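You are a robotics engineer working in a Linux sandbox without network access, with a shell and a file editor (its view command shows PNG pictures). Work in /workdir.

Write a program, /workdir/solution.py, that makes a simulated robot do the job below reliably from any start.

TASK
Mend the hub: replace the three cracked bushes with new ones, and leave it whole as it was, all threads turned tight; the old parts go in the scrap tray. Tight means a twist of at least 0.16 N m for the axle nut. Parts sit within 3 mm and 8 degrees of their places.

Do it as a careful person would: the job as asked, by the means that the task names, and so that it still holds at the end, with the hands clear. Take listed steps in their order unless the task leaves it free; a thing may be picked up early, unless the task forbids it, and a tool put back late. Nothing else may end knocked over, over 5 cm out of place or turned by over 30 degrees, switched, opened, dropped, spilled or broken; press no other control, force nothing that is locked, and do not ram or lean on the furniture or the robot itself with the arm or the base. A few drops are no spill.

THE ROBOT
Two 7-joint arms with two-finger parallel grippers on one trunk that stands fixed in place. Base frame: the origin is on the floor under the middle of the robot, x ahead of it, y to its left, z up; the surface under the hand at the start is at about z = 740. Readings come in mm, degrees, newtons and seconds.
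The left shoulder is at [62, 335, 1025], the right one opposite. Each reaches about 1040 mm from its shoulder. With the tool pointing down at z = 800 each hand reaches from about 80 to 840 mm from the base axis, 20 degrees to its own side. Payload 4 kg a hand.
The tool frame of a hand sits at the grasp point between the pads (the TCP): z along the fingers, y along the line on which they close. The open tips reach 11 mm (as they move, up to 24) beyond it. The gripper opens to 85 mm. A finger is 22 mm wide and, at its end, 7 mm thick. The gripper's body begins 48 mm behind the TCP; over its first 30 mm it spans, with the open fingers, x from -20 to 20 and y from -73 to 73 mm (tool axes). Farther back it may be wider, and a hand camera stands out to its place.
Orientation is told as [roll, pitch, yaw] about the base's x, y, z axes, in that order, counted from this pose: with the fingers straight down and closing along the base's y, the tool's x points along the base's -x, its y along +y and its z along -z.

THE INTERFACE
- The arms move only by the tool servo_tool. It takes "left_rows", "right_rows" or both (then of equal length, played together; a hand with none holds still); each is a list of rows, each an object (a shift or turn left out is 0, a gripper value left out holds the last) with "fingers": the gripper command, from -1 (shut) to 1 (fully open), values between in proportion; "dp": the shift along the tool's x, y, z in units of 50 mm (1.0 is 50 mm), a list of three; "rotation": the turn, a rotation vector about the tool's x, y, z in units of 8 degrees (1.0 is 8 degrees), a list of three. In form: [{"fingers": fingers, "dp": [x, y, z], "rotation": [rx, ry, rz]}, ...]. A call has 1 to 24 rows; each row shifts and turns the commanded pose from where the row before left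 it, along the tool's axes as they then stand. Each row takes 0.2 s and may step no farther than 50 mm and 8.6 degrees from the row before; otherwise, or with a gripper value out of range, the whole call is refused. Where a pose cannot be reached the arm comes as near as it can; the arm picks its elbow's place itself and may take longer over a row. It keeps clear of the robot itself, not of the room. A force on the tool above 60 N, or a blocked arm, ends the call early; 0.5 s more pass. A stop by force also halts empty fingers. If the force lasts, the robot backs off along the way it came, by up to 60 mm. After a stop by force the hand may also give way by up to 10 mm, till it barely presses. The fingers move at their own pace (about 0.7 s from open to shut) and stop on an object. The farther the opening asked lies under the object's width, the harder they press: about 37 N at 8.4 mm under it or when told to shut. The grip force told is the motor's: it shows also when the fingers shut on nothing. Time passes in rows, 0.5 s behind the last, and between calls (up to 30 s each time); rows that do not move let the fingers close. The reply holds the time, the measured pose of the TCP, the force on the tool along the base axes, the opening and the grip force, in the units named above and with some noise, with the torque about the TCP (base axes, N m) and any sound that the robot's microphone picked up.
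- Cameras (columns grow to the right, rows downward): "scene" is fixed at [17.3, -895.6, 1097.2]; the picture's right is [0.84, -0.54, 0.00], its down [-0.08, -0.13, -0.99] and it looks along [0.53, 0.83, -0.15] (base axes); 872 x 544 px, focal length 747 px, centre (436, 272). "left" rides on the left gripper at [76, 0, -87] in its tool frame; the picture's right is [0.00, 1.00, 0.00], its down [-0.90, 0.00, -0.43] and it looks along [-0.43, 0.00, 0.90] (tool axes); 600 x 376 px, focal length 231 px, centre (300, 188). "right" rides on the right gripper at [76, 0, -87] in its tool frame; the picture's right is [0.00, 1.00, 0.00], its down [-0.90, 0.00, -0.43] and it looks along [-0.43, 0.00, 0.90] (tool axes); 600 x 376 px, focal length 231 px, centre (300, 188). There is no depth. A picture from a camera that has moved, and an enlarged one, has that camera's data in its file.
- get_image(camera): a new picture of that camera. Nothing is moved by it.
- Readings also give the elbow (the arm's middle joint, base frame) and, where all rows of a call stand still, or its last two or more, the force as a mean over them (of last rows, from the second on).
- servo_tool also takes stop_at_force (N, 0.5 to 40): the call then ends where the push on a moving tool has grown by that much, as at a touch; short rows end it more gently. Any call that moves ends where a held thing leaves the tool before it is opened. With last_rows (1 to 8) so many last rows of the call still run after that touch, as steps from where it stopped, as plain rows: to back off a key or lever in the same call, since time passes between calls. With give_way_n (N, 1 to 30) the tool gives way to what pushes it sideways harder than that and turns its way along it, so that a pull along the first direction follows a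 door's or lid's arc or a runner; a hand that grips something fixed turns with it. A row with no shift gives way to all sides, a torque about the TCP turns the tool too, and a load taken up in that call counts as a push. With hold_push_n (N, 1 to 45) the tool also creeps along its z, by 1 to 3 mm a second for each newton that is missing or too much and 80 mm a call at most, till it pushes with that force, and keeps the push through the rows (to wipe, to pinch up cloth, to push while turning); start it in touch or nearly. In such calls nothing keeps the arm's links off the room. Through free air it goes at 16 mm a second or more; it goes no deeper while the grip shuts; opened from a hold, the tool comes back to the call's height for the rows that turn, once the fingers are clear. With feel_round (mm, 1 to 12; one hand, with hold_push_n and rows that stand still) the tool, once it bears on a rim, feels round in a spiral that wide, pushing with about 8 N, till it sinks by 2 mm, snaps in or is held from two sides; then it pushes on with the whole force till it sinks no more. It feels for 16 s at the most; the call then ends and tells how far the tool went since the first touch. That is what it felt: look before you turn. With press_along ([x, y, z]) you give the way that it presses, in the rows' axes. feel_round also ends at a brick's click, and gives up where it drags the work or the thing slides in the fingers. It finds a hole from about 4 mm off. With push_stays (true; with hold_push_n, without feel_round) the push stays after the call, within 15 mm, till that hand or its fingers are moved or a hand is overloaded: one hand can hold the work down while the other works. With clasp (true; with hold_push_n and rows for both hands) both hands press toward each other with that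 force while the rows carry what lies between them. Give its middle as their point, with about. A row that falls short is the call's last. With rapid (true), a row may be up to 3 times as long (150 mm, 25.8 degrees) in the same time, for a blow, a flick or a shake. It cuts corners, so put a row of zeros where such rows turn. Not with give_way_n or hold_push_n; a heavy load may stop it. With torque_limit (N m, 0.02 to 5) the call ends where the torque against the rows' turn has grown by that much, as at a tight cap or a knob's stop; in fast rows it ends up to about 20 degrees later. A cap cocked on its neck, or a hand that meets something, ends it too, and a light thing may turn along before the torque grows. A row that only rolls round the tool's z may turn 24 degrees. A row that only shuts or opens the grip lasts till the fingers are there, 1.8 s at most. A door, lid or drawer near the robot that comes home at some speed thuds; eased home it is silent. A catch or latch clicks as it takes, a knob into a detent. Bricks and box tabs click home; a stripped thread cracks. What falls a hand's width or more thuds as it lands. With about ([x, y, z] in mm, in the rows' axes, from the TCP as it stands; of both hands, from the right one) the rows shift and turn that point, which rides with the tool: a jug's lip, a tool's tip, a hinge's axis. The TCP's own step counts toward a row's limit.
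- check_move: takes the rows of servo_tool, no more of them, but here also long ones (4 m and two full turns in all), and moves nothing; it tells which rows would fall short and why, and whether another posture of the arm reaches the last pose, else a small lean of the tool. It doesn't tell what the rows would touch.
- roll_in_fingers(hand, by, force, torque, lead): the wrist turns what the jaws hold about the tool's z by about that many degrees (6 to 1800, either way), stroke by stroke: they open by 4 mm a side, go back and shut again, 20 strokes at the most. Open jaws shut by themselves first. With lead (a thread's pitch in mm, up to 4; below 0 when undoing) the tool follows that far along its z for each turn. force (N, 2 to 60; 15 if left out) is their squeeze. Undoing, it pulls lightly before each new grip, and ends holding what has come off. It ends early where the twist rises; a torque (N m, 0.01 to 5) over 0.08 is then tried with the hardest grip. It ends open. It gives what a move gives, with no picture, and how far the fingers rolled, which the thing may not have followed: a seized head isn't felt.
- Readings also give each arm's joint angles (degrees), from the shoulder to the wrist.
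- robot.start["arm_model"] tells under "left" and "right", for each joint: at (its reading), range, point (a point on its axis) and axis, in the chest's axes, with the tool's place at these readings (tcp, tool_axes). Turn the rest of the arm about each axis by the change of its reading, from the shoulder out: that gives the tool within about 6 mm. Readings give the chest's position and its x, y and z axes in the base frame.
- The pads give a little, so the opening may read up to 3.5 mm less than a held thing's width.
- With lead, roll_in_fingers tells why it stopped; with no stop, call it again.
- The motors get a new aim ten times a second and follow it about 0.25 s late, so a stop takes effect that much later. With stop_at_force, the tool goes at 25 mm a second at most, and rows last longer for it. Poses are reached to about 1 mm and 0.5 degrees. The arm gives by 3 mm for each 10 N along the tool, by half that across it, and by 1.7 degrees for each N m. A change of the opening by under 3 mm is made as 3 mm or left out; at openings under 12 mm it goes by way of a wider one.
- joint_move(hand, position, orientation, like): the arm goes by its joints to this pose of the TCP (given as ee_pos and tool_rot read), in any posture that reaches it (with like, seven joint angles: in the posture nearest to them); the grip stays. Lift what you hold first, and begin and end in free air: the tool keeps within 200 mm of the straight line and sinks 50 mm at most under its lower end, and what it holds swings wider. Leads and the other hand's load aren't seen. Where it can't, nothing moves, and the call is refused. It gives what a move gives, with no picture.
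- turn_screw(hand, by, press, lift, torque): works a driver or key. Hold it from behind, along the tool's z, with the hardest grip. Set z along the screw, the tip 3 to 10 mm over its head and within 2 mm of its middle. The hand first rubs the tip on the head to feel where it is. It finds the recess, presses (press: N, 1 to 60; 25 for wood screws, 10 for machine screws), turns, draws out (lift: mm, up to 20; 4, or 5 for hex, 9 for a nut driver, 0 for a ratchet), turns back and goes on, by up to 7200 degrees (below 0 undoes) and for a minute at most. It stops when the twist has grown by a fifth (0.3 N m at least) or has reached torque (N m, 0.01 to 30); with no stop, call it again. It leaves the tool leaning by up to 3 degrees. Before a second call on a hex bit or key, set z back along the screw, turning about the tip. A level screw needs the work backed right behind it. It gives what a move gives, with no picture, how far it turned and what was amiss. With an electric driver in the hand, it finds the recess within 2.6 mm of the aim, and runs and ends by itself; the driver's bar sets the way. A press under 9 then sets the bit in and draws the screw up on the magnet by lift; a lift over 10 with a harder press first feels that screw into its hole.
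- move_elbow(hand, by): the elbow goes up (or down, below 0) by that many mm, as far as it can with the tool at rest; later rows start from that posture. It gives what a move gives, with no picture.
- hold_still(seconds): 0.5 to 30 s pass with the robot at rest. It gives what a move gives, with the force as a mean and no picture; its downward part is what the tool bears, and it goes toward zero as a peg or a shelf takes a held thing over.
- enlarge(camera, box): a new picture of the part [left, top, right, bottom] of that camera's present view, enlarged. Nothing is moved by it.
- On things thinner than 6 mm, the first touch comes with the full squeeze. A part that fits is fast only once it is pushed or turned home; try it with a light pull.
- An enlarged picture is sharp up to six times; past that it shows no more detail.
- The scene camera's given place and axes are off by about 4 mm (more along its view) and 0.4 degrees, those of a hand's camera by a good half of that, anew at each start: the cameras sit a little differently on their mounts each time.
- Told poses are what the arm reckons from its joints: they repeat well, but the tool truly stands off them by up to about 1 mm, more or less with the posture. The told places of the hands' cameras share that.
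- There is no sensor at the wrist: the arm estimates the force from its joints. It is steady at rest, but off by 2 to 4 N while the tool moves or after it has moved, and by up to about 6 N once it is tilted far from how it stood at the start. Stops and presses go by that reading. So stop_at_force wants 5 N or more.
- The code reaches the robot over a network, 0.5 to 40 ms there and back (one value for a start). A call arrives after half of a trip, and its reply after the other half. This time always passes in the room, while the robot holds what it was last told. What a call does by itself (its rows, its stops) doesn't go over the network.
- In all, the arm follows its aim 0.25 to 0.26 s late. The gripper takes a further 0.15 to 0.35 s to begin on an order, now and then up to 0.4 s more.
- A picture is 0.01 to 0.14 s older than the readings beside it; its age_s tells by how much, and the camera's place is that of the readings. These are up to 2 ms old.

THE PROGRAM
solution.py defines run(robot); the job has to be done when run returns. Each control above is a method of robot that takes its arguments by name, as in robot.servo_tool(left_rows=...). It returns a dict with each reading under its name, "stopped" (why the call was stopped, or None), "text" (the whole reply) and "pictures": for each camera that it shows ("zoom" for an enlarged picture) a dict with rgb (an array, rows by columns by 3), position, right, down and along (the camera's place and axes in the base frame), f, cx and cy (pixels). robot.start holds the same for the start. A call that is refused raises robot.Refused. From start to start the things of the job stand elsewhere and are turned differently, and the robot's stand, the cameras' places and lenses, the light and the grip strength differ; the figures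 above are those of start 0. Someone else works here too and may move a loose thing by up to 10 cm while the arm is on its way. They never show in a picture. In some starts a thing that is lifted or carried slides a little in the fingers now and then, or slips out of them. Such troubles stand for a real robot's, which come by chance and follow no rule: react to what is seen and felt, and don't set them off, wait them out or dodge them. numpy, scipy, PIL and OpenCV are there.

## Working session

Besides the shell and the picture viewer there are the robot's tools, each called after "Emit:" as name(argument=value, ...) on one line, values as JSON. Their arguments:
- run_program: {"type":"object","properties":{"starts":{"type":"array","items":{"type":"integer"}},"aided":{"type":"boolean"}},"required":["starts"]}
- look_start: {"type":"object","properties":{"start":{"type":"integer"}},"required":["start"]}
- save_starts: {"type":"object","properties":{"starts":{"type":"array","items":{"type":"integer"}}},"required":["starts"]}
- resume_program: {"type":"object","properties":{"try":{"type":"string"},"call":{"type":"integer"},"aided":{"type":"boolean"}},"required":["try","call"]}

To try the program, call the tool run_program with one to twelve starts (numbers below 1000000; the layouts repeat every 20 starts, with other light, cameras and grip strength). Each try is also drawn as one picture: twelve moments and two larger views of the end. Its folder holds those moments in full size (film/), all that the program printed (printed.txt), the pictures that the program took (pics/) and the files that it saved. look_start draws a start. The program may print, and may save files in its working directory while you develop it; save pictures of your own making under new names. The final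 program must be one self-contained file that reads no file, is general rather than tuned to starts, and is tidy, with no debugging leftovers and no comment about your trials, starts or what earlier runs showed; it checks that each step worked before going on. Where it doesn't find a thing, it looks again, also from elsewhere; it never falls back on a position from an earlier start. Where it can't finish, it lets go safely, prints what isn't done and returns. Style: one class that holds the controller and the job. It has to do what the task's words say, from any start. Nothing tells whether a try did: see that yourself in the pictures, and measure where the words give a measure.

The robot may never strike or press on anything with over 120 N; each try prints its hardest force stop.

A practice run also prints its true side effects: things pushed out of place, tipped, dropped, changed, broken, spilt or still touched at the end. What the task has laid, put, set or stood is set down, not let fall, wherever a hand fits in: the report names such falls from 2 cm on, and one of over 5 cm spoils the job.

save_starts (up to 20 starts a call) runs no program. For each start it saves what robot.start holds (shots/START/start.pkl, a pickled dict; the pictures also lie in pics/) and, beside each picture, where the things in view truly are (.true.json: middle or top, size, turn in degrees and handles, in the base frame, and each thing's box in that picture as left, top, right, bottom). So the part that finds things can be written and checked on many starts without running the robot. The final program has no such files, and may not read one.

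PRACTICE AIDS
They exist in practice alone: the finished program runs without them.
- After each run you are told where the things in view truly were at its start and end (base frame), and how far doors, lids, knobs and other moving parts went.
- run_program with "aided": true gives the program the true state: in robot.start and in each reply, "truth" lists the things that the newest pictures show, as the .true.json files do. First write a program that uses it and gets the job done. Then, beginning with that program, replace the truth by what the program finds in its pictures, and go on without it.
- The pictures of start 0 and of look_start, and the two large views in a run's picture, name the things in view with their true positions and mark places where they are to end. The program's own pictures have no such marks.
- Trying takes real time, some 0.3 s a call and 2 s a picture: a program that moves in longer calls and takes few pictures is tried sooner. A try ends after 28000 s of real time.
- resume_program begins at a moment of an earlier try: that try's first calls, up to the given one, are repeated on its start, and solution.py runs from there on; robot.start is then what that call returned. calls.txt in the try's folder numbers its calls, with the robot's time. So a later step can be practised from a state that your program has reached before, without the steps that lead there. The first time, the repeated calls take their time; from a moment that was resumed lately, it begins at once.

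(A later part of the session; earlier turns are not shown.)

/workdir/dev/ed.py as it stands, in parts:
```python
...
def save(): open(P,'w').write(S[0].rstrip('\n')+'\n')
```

Emit:
run_program(starts=[452,453,454,455,456,457,458,459,460,461,462,463], aided=false)

```text
start 452: the program ran to its end; ended at 628 s after 364 calls; force stops 0; side effects: none; picture: runs/069_start452/film.png
truly, at the start (base frame, mm): damper bush middle [611.0, 160.0, 765.0], turned 132.0 degrees; damper bush middle [534.0, 89.0, 765.0], turned 61.0 degrees; damper bush middle [616.0, 33.0, 765.0], turned -46.0 degrees; sprocket carrier middle [503.0, -45.0, 844.0], turned -90.0 degrees; axle collar middle [503.0, -45.0, 876.0], turned -90.0 degrees; thick washer middle [503.0, -45.0, 886.0], turned -90.0 degrees; axle nut middle [503.0, -45.0, 894.0], turned -90.0 degrees; scrap top [383.0, 150.0, 756.0], turned -90.0 degrees; rear hub middle [503.0, -45.0, 828.0], turned -90.0 degrees; scrap tray middle [383.0, 150.0, 767.0], turned -90.0 degrees; rear hub board middle [478.0, -45.0, 750.0], turned -90.0 degrees
truly, at the end (base frame, mm): damper bush middle [532.0, -74.0, 825.0], turned 147.0 degrees; damper bush middle [532.0, -16.0, 825.0], turned 31.0 degrees; damper bush middle [474.0, -16.0, 825.0], turned -121.0 degrees; sprocket carrier middle [504.0, -45.0, 844.0], turned -90.0 degrees; axle collar middle [503.0, -45.0, 876.0], turned -89.0 degrees; thick washer middle [503.0, -45.0, 886.0], turned -89.0 degrees; axle nut middle [503.0, -45.0, 894.0], turned 119.0 degrees; cracked bush middle [383.0, 149.0, 769.0], turned -135.0 degrees; cracked bush middle [384.0, 113.0, 769.0], turned -30.0 degrees; cracked bush middle [383.0, 189.0,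 769.0], turned -120.0 degrees; scrap top [383.0, 150.0, 756.0], turned -90.0 degrees; rear hub middle [503.0, -45.0, 828.0], turned -90.0 degrees; rear hub board middle [478.0, -45.0, 750.0], turned -90.0 degrees; scrap tray middle [383.0, 150.0, 767.0], turned -90.0 degrees; rear hub leaflet middle [797.0, -27.0, 873.0], turned -96.0 degrees
The hub is mended.

start 453: the program ran to its end; ended at 636 s after 376 calls; force stops 0; side effects: none; picture: runs/069_start453/film.png
truly, at the start (base frame, mm): damper bush middle [423.0, 131.0, 765.0], turned -112.0 degrees; damper bush middle [497.0, 216.0, 754.0], turned 1.0 degrees; damper bush middle [460.0, 18.0, 765.0], turned -43.0 degrees; sprocket carrier middle [453.0, -95.0, 844.0], turned -90.0 degrees; axle collar middle [453.0, -95.0, 876.0], turned -90.0 degrees; thick washer middle [453.0, -95.0, 886.0], turned -90.0 degrees; axle nut middle [453.0, -95.0, 894.0], turned -90.0 degrees; cracked bush middle [482.0, -66.0, 825.0], turned -90.0 degrees; cracked bush middle [424.0, -66.0, 825.0], turned -90.0 degrees; scrap top [333.0, 100.0, 756.0], turned -90.0 degrees; rear hub middle [453.0, -95.0, 828.0], turned -90.0 degrees; scrap tray middle [333.0, 100.0, 767.0], turned -90.0 degrees; rear hub board middle [428.0, -95.0, 750.0], turned -90.0 degrees
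truly, at the end (base frame, mm): damper bush middle [482.0, -67.0, 825.0], turned -52.0 degrees; damper bush middle [482.0, -125.0, 825.0], turned 98.0 degrees; damper bush middle [424.0, -67.0, 825.0], turned 2.0 degrees; sprocket carrier middle [453.0, -96.0, 844.0], turned -90.0 degrees; axle collar middle [453.0, -96.0, 876.0], turned -179.0 degrees; thick washer middle [453.0, -96.0, 886.0], turned -74.0 degrees; axle nut middle [453.0, -96.0, 894.0], turned 134.0 degrees; cracked bush middle [332.0, 100.0, 769.0], turned -135.0 degrees; cracked bush middle [334.0, 139.0, 769.0], turned -45.0 degrees; cracked bush middle [333.0, 63.0, 769.0], turned -120.0 degrees; scrap top [333.0, 100.0, 756.0], turned -90.0 degrees; rear hub middle [453.0, -96.0, 828.0], turned -90.0 degrees; rear hub board middle [428.0, -96.0, 750.0], turned -90.0 degrees; scrap tray middle [333.0, 100.0, 767.0], turned -90.0 degrees; rear hub leaflet middle [722.0, -85.0, 873.0], turned -91.0 degrees
The hub is mended.

start 454: the program ran to its end; ended at 676 s after 399 calls; force stops 0; side effects: none; picture: runs/069_start454/film.png
truly, at the start (base frame, mm): damper bush middle [553.0, 67.0, 765.0], turned 88.0 degrees; damper bush middle [487.0, 219.0, 765.0], turned -112.0 degrees; damper bush middle [615.0, -26.0, 765.0], turned -111.0 degrees; sprocket carrier middle [503.0, -45.0, 844.0], turned -90.0 degrees; axle collar middle [503.0, -45.0, 876.0], turned -90.0 degrees; thick washer middle [503.0, -45.0, 886.0], turned -90.0 degrees; axle nut middle [503.0, -45.0, 894.0], turned -90.0 degrees; cracked bush middle [532.0, -16.0, 825.0], turned -90.0 degrees; cracked bush middle [474.0, -16.0, 825.0], turned -90.0 degrees; scrap top [426.0, 101.0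, 756.0], turned 8.0 degrees; scrap tray middle [426.0, 101.0, 767.0], turned 8.0 degrees; rear hub middle [503.0, -45.0, 828.0], turned -90.0 degrees; rear hub board middle [478.0, -45.0, 750.0], turned -90.0 degrees
truly, at the end (base frame, mm): damper bush middle [533.0, -15.0, 825.0], turned 88.0 degrees; damper bush middle [532.0, -73.0, 825.0], turned -97.0 degrees; damper bush middle [475.0, -16.0, 825.0], turned -117.0 degrees; sprocket carrier middle [503.0, -45.0, 844.0], turned -90.0 degrees; axle collar middle [504.0, -44.0, 876.0], turned -105.0 degrees; thick washer middle [503.0, -44.0, 886.0], turned -91.0 degrees; axle nut middle [503.0, -45.0, 894.0], turned 122.0 degrees; cracked bush middle [427.0, 101.0, 769.0], turned -75.0 degrees; cracked bush middle [391.0, 97.0, 769.0], turned -120.0 degrees; cracked bush middle [461.0, 106.0, 769.0], turned -31.0 degrees; scrap top [426.0, 101.0, 756.0], turned 8.0 degrees; rear hub middle [503.0, -45.0, 828.0], turned -90.0 degrees; rear hub board middle [478.0, -45.0, 750.0], turned -90.0 degrees; scrap tray middle [426.0, 101.0, 767.0], turned 8.0 degrees; rear hub leaflet middle [779.0, -27.0, 873.0], turned -92.0 degrees; blue work shirt middle [604.0, 498.0, 788.0], its own corners (two of the hem, then the upper outer ends) [[623.0, 590.0, 748.0], [620.0, 482.0, 746.0], [502.0, 610.0, 756.0], [681.0, 548.0, 745.0]], the middle of its top edge [542.0, 400.0, 748.0], 12% lying open
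The hub is mended.

start 455: the program ran to its end; ended at 661 s after 383 calls; force stops 0; side effects: none; picture: runs/069_start455/film.png
truly, at the start (base frame, mm): damper bush middle [692.0, 162.0, 754.0], turned 0.0 degrees; damper bush middle [721.0, -178.0, 765.0], turned -160.0 degrees; damper bush middle [633.0, 151.0, 753.0], turned 74.0 degrees; sprocket carrier middle [603.0, -145.0, 844.0], turned -90.0 degrees; axle collar middle [603.0, -145.0, 876.0], turned -90.0 degrees; thick washer middle [603.0, -145.0, 886.0], turned -90.0 degrees; axle nut middle [603.0, -145.0, 894.0], turned -90.0 degrees; cracked bush middle [632.0, -116.0, 825.0], turned -90.0 degrees; cracked bush middle [574.0, -116.0, 825.0], turned -90.0 degrees; scrap top [507.0, 32.0, 756.0], turned -38.0 degrees; rear hub middle [603.0, -145.0, 828.0], turned -90.0 degrees; scrap tray middle [507.0, 32.0, 767.0], turned -38.0 degrees; rear hub board middle [578.0, -145.0, 750.0], turned -90.0 degrees
truly, at the end (base frame, mm): damper bush middle [574.0, -117.0, 825.0], turned -22.0 degrees; damper bush middle [631.0, -117.0, 825.0], turned 126.0 degrees; damper bush middle [632.0, -175.0, 825.0], turned 103.0 degrees; sprocket carrier middle [603.0, -146.0, 844.0], turned -90.0 degrees; axle collar middle [602.0, -145.0, 876.0], turned -90.0 degrees; thick washer middle [602.0, -146.0, 886.0], turned -120.0 degrees; axle nut middle [602.0, -145.0, 894.0], turned 105.0 degrees; cracked bush middle [508.0, 31.0, 769.0], turned -90.0 degrees; cracked bush middle [478.0, 54.0, 769.0], turned 15.0 degrees; cracked bush middle [534.0, 10.0, 769.0], turned -90.0 degrees; scrap top [507.0, 32.0, 756.0], turned -38.0 degrees; rear hub middle [602.0, -145.0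, 828.0], turned -90.0 degrees; rear hub board middle [577.0, -145.0, 750.0], turned -90.0 degrees; scrap tray middle [507.0, 32.0, 767.0], turned -38.0 degrees; rear hub leaflet middle [872.0, -60.0, 873.0], turned -93.0 degrees
The hub is mended.

start 456: the program ran to its end; ended at 642 s after 365 calls; force stops 0; side effects: none; picture: runs/069_start456/film.png
truly, at the start (base frame, mm): damper bush middle [564.0, -132.0, 765.0], turned 178.0 degrees; damper bush middle [416.0, 174.0, 765.0], turned 171.0 degrees; damper bush middle [565.0, 128.0, 765.0], turned -28.0 degrees; sprocket carrier middle [453.0, -95.0, 844.0], turned -90.0 degrees; axle collar middle [453.0, -95.0, 876.0], turned -90.0 degrees; thick washer middle [453.0, -95.0, 886.0], turned -90.0 degrees; axle nut middle [453.0, -95.0, 894.0], turned -90.0 degrees; cracked bush middle [482.0, -66.0, 825.0], turned -90.0 degrees; cracked bush middle [424.0, -66.0, 825.0], turned -90.0 degrees; scrap top [333.0, 100.0, 756.0], turned -90.0 degrees; scrap tray middle [333.0, 100.0, 767.0], turned -90.0 degrees; rear hub middle [453.0, -95.0, 828.0], turned -90.0 degrees; rear hub board middle [428.0, -95.0, 750.0], turned -90.0 degrees
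truly, at the end (base frame, mm): damper bush middle [482.0, -66.0, 825.0], turned 103.0 degrees; damper bush middle [425.0, -66.0, 825.0], turned 97.0 degrees; damper bush middle [483.0, -124.0, 825.0], turned -28.0 degrees; sprocket carrier middle [453.0, -95.0, 844.0], turned -90.0 degrees; axle collar middle [454.0, -95.0, 876.0], turned -89.0 degrees; thick washer middle [453.0, -95.0, 886.0], turned 16.0 degrees; axle nut middle [454.0, -95.0, 894.0], turned 136.0 degrees; cracked bush middle [332.0, 101.0, 769.0], turned -135.0 degrees; cracked bush middle [333.0, 140.0, 769.0], turned -30.0 degrees; cracked bush middle [334.0, 64.0, 769.0], turned -120.0 degrees; scrap top [333.0, 100.0, 756.0], turned -90.0 degrees; rear hub middle [454.0, -95.0, 828.0], turned -90.0 degrees; rear hub board middle [428.0, -95.0, 750.0], turned -90.0 degrees; scrap tray middle [333.0, 100.0, 767.0], turned -90.0 degrees; blue work shirt middle [523.0, 428.0, 788.0], its own corners (two of the hem, then the upper outer ends) [[497.0, 519.0, 748.0], [544.0, 422.0, 746.0], [380.0, 481.0, 756.0], [569.0, 508.0, 745.0]], the middle of its top edge [512.0, 313.0, 748.0], 12% lying open; rear hub leaflet middle [735.0, -135.0, 873.0], turned -83.0 degrees
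The hub is mended.

start 457: the program ran to its end; ended at 662 s after 376 calls; force stops 0; side effects: none; picture: runs/069_start457/film.png
truly, at the start (base frame, mm): damper bush middle [629.0, -43.0, 765.0], turned -158.0 degrees; damper bush middle [560.0, 23.0, 765.0], turned 178.0 degrees; damper bush middle [578.0, 122.0, 765.0], turned -143.0 degrees; sprocket carrier middle [503.0, -145.0, 844.0], turned -90.0 degrees; axle collar middle [503.0, -145.0, 876.0], turned -90.0 degrees; thick washer middle [503.0, -145.0, 886.0], turned -90.0 degrees; axle nut middle [503.0, -145.0, 894.0], turned -90.0 degrees; scrap top [383.0, 50.0, 756.0], turned -90.0 degrees; rear hub middle [503.0, -145.0, 828.0], turned -90.0 degrees; scrap tray middle [383.0, 50.0, 767.0], turned -90.0 degrees; rear hub board middle [478.0, -145.0, 750.0], turned -90.0 degrees
truly, at the end (base frame, mm): damper bush middle [533.0, -115.0, 825.0], turned 97.0 degrees; damper bush middle [533.0, -173.0, 825.0], turned 178.0 degrees; damper bush middle [475.0, -115.0, 825.0], turned -143.0 degrees; sprocket carrier middle [504.0, -144.0, 844.0], turned -90.0 degrees; axle collar middle [504.0, -145.0, 876.0], turned -90.0 degrees; thick washer middle [503.0, -145.0, 886.0], turned -119.0 degrees; axle nut middle [504.0, -144.0, 894.0], turned 98.0 degrees; cracked bush middle [383.0, 50.0, 769.0], turned -135.0 degrees; cracked bush middle [384.0, 91.0, 769.0], turned -45.0 degrees; cracked bush middle [383.0, 14.0, 769.0], turned -120.0 degrees; scrap top [383.0, 51.0, 756.0], turned -90.0 degrees; rear hub middle [504.0, -144.0, 828.0], turned -90.0 degrees; rear hub board middle [478.0, -145.0, 750.0], turned -90.0 degrees; scrap tray middle [383.0, 51.0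, 767.0], turned -90.0 degrees; rear hub leaflet middle [785.0, -154.0, 873.0], turned -95.0 degrees
The hub is mended.

start 458: the program ran to its end; ended at 681 s after 404 calls; force stops 0; side effects: none; picture: runs/069_start458/film.png
truly, at the start (base frame, mm): damper bush middle [607.0, 91.0, 765.0], turned -14.0 degrees; damper bush middle [490.0, 164.0, 754.0], turned 179.0 degrees; damper bush middle [580.0, 165.0, 754.0], turned 179.0 degrees; sprocket carrier middle [503.0, -145.0, 844.0], turned -90.0 degrees; axle collar middle [503.0, -145.0, 876.0], turned -90.0 degrees; thick washer middle [503.0, -145.0, 886.0], turned -90.0 degrees; axle nut middle [503.0, -145.0, 894.0], turned -90.0 degrees; cracked bush middle [532.0, -116.0, 825.0], turned -90.0 degrees; cracked bush middle [474.0, -116.0, 825.0], turned -90.0 degrees; scrap top [383.0, 50.0, 756.0], turned -90.0 degrees; scrap tray middle [383.0, 50.0, 767.0], turned -90.0 degrees; rear hub middle [503.0, -145.0, 828.0], turned -90.0 degrees; blue work shirt middle [609.0, 397.0, 788.0], its own corners (two of the hem, then the upper outer ends) [[621.0, 491.0, 748.0], [625.0, 382.0, 746.0], [499.0, 503.0, 756.0], [682.0, 452.0, 745.0]], the middle of its top edge [552.0, 296.0, 748.0], 12% lying open
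truly, at the end (base frame, mm): damper bush middle [532.0, -116.0, 825.0], turned -59.0 degrees; damper bush middle [475.0, -116.0, 825.0], turned -128.0 degrees; damper bush middle [533.0, -174.0, 825.0], turned -174.0 degrees; sprocket carrier middle [504.0, -145.0, 844.0], turned -90.0 degrees; axle collar middle [504.0, -145.0, 876.0], turned -91.0 degrees; thick washer middle [503.0, -145.0, 886.0], turned -119.0 degrees; axle nut middle [504.0, -145.0, 894.0], turned 98.0 degrees; cracked bush middle [384.0, 50.0, 769.0], turned -135.0 degrees; cracked bush middle [383.0, 90.0, 769.0], turned -45.0 degrees; cracked bush middle [384.0, 14.0, 769.0], turned -120.0 degrees; scrap top [383.0, 50.0, 756.0], turned -90.0 degrees; rear hub middle [504.0, -145.0, 828.0], turned -90.0 degrees; rear hub board middle [478.0, -145.0, 750.0], turned -90.0 degrees; scrap tray middle [383.0, 50.0, 767.0], turned -90.0 degrees; rear hub leaflet middle [778.0, -62.0, 873.0], turned -97.0 degrees
Trying to fit new bush 3: the new bush left the fingers
The hub is mended.

start 459: the program ran to its end; ended at 762 s after 455 calls; force stops 0; side effects: none; picture: runs/069_start459/film.png
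truly, at the start (base frame, mm): damper bush middle [431.0, 204.0, 754.0], turned -2.0 degrees; damper bush middle [537.0, 23.0, 765.0], turned 145.0 degrees; damper bush middle [584.0, -12.0, 765.0], turned 180.0 degrees; sprocket carrier middle [453.0, -95.0, 844.0], turned -90.0 degrees; axle collar middle [453.0, -95.0, 876.0], turned -90.0 degrees; thick washer middle [453.0, -95.0, 886.0], turned -90.0 degrees; axle nut middle [453.0, -95.0, 894.0], turned -90.0 degrees; cracked bush middle [482.0, -66.0, 825.0], turned -90.0 degrees; cracked bush middle [424.0, -66.0, 825.0], turned -90.0 degrees; scrap top [333.0, 100.0, 756.0], turned -90.0 degrees; rear hub middle [453.0, -95.0, 828.0], turned -90.0 degrees; scrap tray middle [333.0, 100.0, 767.0], turned -90.0 degrees; rear hub board middle [428.0, -95.0, 750.0], turned -90.0 degrees; rear hub leaflet middle [751.0, -115.0, 873.0], turned -95.0 degrees
truly, at the end (base frame, mm): damper bush middle [482.0, -125.0, 825.0], turned 66.0 degrees; damper bush middle [424.0, -66.0, 825.0], turned 146.0 degrees; damper bush middle [482.0, -67.0, 825.0], turned 68.0 degrees; sprocket carrier middle [453.0, -96.0, 844.0], turned -90.0 degrees; axle collar middle [452.0, -96.0, 876.0], turned -165.0 degrees; thick washer middle [453.0, -96.0, 886.0], turned -62.0 degrees; axle nut middle [453.0, -96.0, 894.0], turned 137.0 degrees; cracked bush middle [333.0, 99.0, 769.0], turned -135.0 degrees; cracked bush middle [333.0, 136.0, 769.0], turned -45.0 degrees; cracked bush middle [334.0, 64.0, 769.0], turned -120.0 degrees; scrap top [333.0, 100.0, 756.0], turned -90.0 degrees; rear hub middle [453.0, -96.0, 828.0], turned -90.0 degrees; rear hub board middle [428.0, -96.0, 750.0], turned -90.0 degrees; scrap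 tray middle [333.0, 100.0, 767.0], turned -90.0 degrees; rear hub leaflet middle [751.0, -115.0, 873.0], turned -95.0 degrees
Trying to fit new bush 1: the fingers missed the new bush
Trying to fit new bush 2: the new bush left the fingers
Trying to put the washer back: the washer left the fingers
The hub is mended.

start 460: the program ran to its end; ended at 595 s after 355 calls; force stops 0; side effects: none; picture: runs/069_start460/film.png
truly, at the start (base frame, mm): damper bush middle [487.0, 70.0, 765.0], turned -179.0 degrees; damper bush middle [460.0, -26.0, 765.0], turned -30.0 degrees; damper bush middle [559.0, -257.0, 765.0], turned -97.0 degrees; sprocket carrier middle [453.0, -195.0, 844.0], turned -90.0 degrees; axle collar middle [453.0, -195.0, 876.0], turned -90.0 degrees; thick washer middle [453.0, -195.0, 886.0], turned -90.0 degrees; axle nut middle [453.0, -195.0, 894.0], turned -90.0 degrees; cracked bush middle [424.0, -166.0, 825.0], turned -90.0 degrees; scrap top [378.0, -7.0, 756.0], turned -89.0 degrees; scrap tray middle [378.0, -7.0, 767.0], turned -89.0 degrees; rear hub middle [453.0, -195.0, 828.0], turned -90.0 degrees; rear hub board middle [428.0, -195.0, 750.0], turned -90.0 degrees
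truly, at the end (base frame, mm): damper bush middle [482.0, -224.0, 825.0], turned -164.0 degrees; damper bush middle [482.0, -166.0, 825.0], turned 0.0 degrees; damper bush middle [424.0, -166.0, 825.0], turned -93.0 degrees; sprocket carrier middle [453.0, -195.0, 844.0], turned -90.0 degrees; axle collar middle [453.0, -195.0, 876.0], turned -86.0 degrees; thick washer middle [453.0, -195.0, 886.0], turned -90.0 degrees; axle nut middle [453.0, -195.0, 894.0], turned 125.0 degrees; cracked bush middle [378.0, -8.0, 769.0], turned -135.0 degrees; cracked bush middle [377.0, 35.0, 769.0], turned -29.0 degrees; cracked bush middle [379.0, -42.0, 769.0], turned -120.0 degrees; scrap top [378.0, -7.0, 756.0], turned -89.0 degrees; rear hub middle [453.0, -195.0, 828.0], turned -90.0 degrees; rear hub board middle [428.0, -195.0, 750.0], turned -90.0 degrees; scrap tray middle [378.0, -7.0, 767.0], turned -89.0 degrees; rear hub leaflet middle [750.0, -211.0, 873.0], turned -81.0 degrees
Trying to take the carrier off: the carrier left the fingers
The hub is mended.

start 461: the program ran to its end; ended at 641 s after 361 calls; force stops 0; side effects: none; picture: runs/069_start461/film.png
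truly, at the start (base frame, mm): damper bush middle [473.0, 73.0, 765.0], turned 53.0 degrees; damper bush middle [445.0, 131.0, 765.0], turned 138.0 degrees; damper bush middle [342.0, -101.0, 765.0], turned 66.0 degrees; sprocket carrier middle [453.0, -145.0, 844.0], turned -90.0 degrees; axle collar middle [453.0, -145.0, 876.0], turned -90.0 degrees; thick washer middle [453.0, -145.0, 886.0], turned -90.0 degrees; axle nut middle [453.0, -145.0, 894.0], turned -90.0 degrees; scrap top [333.0, 50.0, 756.0], turned -90.0 degrees; scrap tray middle [333.0, 50.0, 767.0], turned -90.0 degrees; rear hub middle [453.0, -145.0, 828.0], turned -90.0 degrees; rear hub leaflet middle [710.0, -108.0, 873.0], turned -91.0 degrees; rear hub board middle [428.0, -145.0, 750.0], turned -90.0 degrees
truly, at the end (base frame, mm): damper bush middle [425.0, -116.0, 825.0], turned -3.0 degrees; damper bush middle [482.0, -174.0, 825.0], turned 157.0 degrees; damper bush middle [483.0, -117.0, 825.0], turned -8.0 degrees; sprocket carrier middle [454.0, -145.0, 844.0], turned -90.0 degrees; axle collar middle [453.0, -146.0, 876.0], turned 45.0 degrees; thick washer middle [453.0, -146.0, 886.0], turned -91.0 degrees; axle nut middle [453.0, -145.0, 894.0], turned 132.0 degrees; cracked bush middle [334.0, 49.0, 769.0], turned -135.0 degrees; cracked bush middle [333.0, 86.0, 769.0], turned -25.0 degrees; cracked bush middle [334.0, 14.0, 769.0], turned -120.0 degrees; scrap top [333.0, 50.0, 756.0], turned -90.0 degrees; rear hub middle [453.0, -145.0, 828.0], turned -90.0 degrees; rear hub board middle [428.0, -145.0, 750.0], turned -90.0 degrees; scrap tray middle [333.0, 50.0, 767.0], turned -90.0 degrees; rear hub leaflet middle [710.0, -108.0, 873.0], turned -91.0 degrees
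The hub is mended.

start 462: the program ran to its end; ended at 658 s after 370 calls; force stops 0; side effects: none; picture: runs/069_start462/film.png
truly, at the start (base frame, mm): damper bush middle [514.0, 161.0, 753.0], turned 132.0 degrees; damper bush middle [571.0, 78.0, 765.0], turned -46.0 degrees; damper bush middle [556.0, -24.0, 765.0], turned -36.0 degrees; sprocket carrier middle [503.0, -145.0, 844.0], turned -90.0 degrees; axle collar middle [503.0, -145.0, 876.0], turned -90.0 degrees; thick washer middle [503.0, -145.0, 886.0], turned -90.0 degrees; axle nut middle [503.0, -145.0, 894.0], turned -90.0 degrees; cracked bush middle [532.0, -116.0, 825.0], turned -90.0 degrees; cracked bush middle [474.0, -116.0, 825.0], turned -90.0 degrees; scrap top [408.0, 5.0, 756.0], turned -7.0 degrees; scrap tray middle [408.0, 5.0, 767.0], turned -7.0 degrees; rear hub middle [503.0, -145.0, 828.0], turned -90.0 degrees; rear hub board middle [478.0, -145.0, 750.0], turned -90.0 degrees
truly, at the end (base frame, mm): damper bush middle [475.0, -116.0, 825.0], turned 161.0 degrees; damper bush middle [532.0, -174.0, 825.0], turned -45.0 degrees; damper bush middle [532.0, -116.0, 825.0], turned 9.0 degrees; sprocket carrier middle [503.0, -146.0, 844.0], turned -90.0 degrees; axle collar middle [504.0, -145.0, 876.0], turned -90.0 degrees; thick washer middle [504.0, -145.0, 886.0], turned -90.0 degrees; axle nut middle [503.0, -145.0, 894.0], turned 109.0 degrees; cracked bush middle [409.0, 5.0, 769.0], turned -90.0 degrees; cracked bush middle [373.0, 8.0, 769.0], turned -120.0 degrees; cracked bush middle [444.0, 1.0, 769.0], turned -33.0 degrees; scrap top [408.0, 5.0, 756.0], turned -7.0 degrees; rear hub middle [503.0, -145.0, 828.0],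 turned -90.0 degrees; rear hub board middle [478.0, -145.0, 750.0], turned -90.0 degrees; scrap tray middle [408.0, 5.0, 767.0], turned -7.0 degrees; rear hub leaflet middle [803.0, -186.0, 873.0], turned -101.0 degrees
The hub is mended.

start 463: the program ran to its end; ended at 646 s after 372 calls; force stops 0; side effects: none; picture: runs/069_start463/film.png
truly, at the start (base frame, mm): damper bush middle [557.0, -104.0, 765.0], turned -9.0 degrees; damper bush middle [456.0, 159.0, 765.0], turned 33.0 degrees; damper bush middle [443.0, 26.0, 765.0], turned -56.0 degrees; sprocket carrier middle [453.0, -95.0, 844.0], turned -90.0 degrees; axle collar middle [453.0, -95.0, 876.0], turned -90.0 degrees; thick washer middle [453.0, -95.0, 886.0], turned -90.0 degrees; axle nut middle [453.0, -95.0, 894.0], turned -90.0 degrees; cracked bush middle [482.0, -66.0, 825.0], turned -90.0 degrees; cracked bush middle [424.0, -66.0, 825.0], turned -90.0 degrees; scrap top [333.0, 100.0, 756.0], turned -90.0 degrees; rear hub middle [453.0, -95.0, 828.0], turned -90.0 degrees; scrap tray middle [333.0, 100.0, 767.0], turned -90.0 degrees; rear hub board middle [428.0, -95.0, 750.0], turned -90.0 degrees; blue work shirt middle [544.0, 405.0, 788.0], its own corners (two of the hem, then the upper outer ends) [[551.0, 499.0, 748.0], [561.0, 391.0, 746.0], [428.0, 505.0, 756.0], [614.0, 464.0, 745.0]], the middle of its top edge [493.0, 300.0, 748.0], 12% lying open; orange washing basket middle [520.0, 401.0, 782.0], turned -99.0 degrees
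truly, at the end (base frame, mm): damper bush middle [481.0, -124.0, 825.0], turned -38.0 degrees; damper bush middle [482.0, -66.0, 825.0], turned 3.0 degrees; damper bush middle [423.0, -66.0, 825.0], turned 4.0 degrees; sprocket carrier middle [453.0, -95.0, 844.0], turned -90.0 degrees; axle collar middle [453.0, -95.0, 876.0], turned 105.0 degrees; thick washer middle [453.0, -95.0, 886.0], turned -161.0 degrees; axle nut middle [453.0, -95.0, 894.0], turned 140.0 degrees; cracked bush middle [333.0, 101.0, 769.0], turned -135.0 degrees; cracked bush middle [332.0, 64.0, 769.0], turned -30.0 degrees; cracked bush middle [332.0, 136.0, 769.0], turned -120.0 degrees; scrap top [333.0, 100.0, 756.0], turned -90.0 degrees; rear hub middle [453.0, -95.0, 828.0], turned -90.0 degrees; rear hub board middle [428.0, -95.0, 750.0], turned -90.0 degrees; scrap tray middle [333.0, 100.0, 767.0], turned -90.0 degrees; rear hub leaflet middle [740.0, -38.0, 873.0], turned -100.0 degrees; blue work shirt middle [544.0, 405.0, 788.0], its own corners (two of the hem, then the upper outer ends) [[551.0, 499.0, 748.0], [561.0, 391.0, 746.0], [428.0, 505.0, 756.0], [614.0, 464.0, 745.0]], the middle of its top edge [493.0, 300.0, 748.0], 12% lying open
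The hub is mended.
```

```bash
cd /workdir && cmp solution.py dev/job_1005.py && echo "final = job_1005" && grep -nE "truth|open\(|pickle|start [0-9]|TODO" solution.py; python3 - <<'EOF'
import glob
from PIL import Image, ImageDraw
W=Image.new('RGB',(1280,3*250))
for k,d in enumerate(sorted(glob.glob('runs/069_start*'))):
    im=Image.open(sorted(glob.glob(d+'/film/*.png'))[-1]).convert('RGB')
    w,h=im.size
    im=im.crop((int(w*.15),0,int(w*.15+h*1.28),h)).resize((320,250),Image.LANCZOS)
    ImageDraw.Draw(im).text((3,3),d[-3:],fill=(255,255,0))
    W.paste(im,(k%4*320,k//4*250))
W.save('v/ends.png')
EOF
```

```text
final = job_1005
```

View /workdir/v/ends.png

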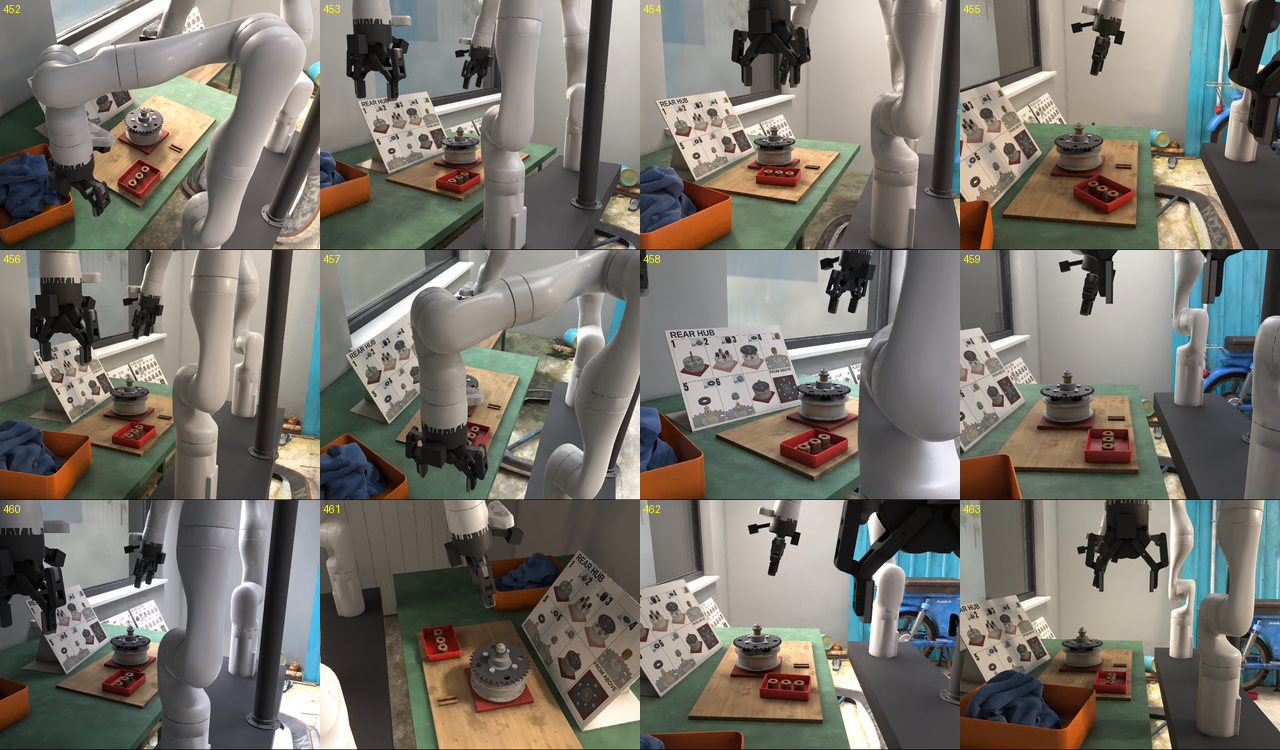

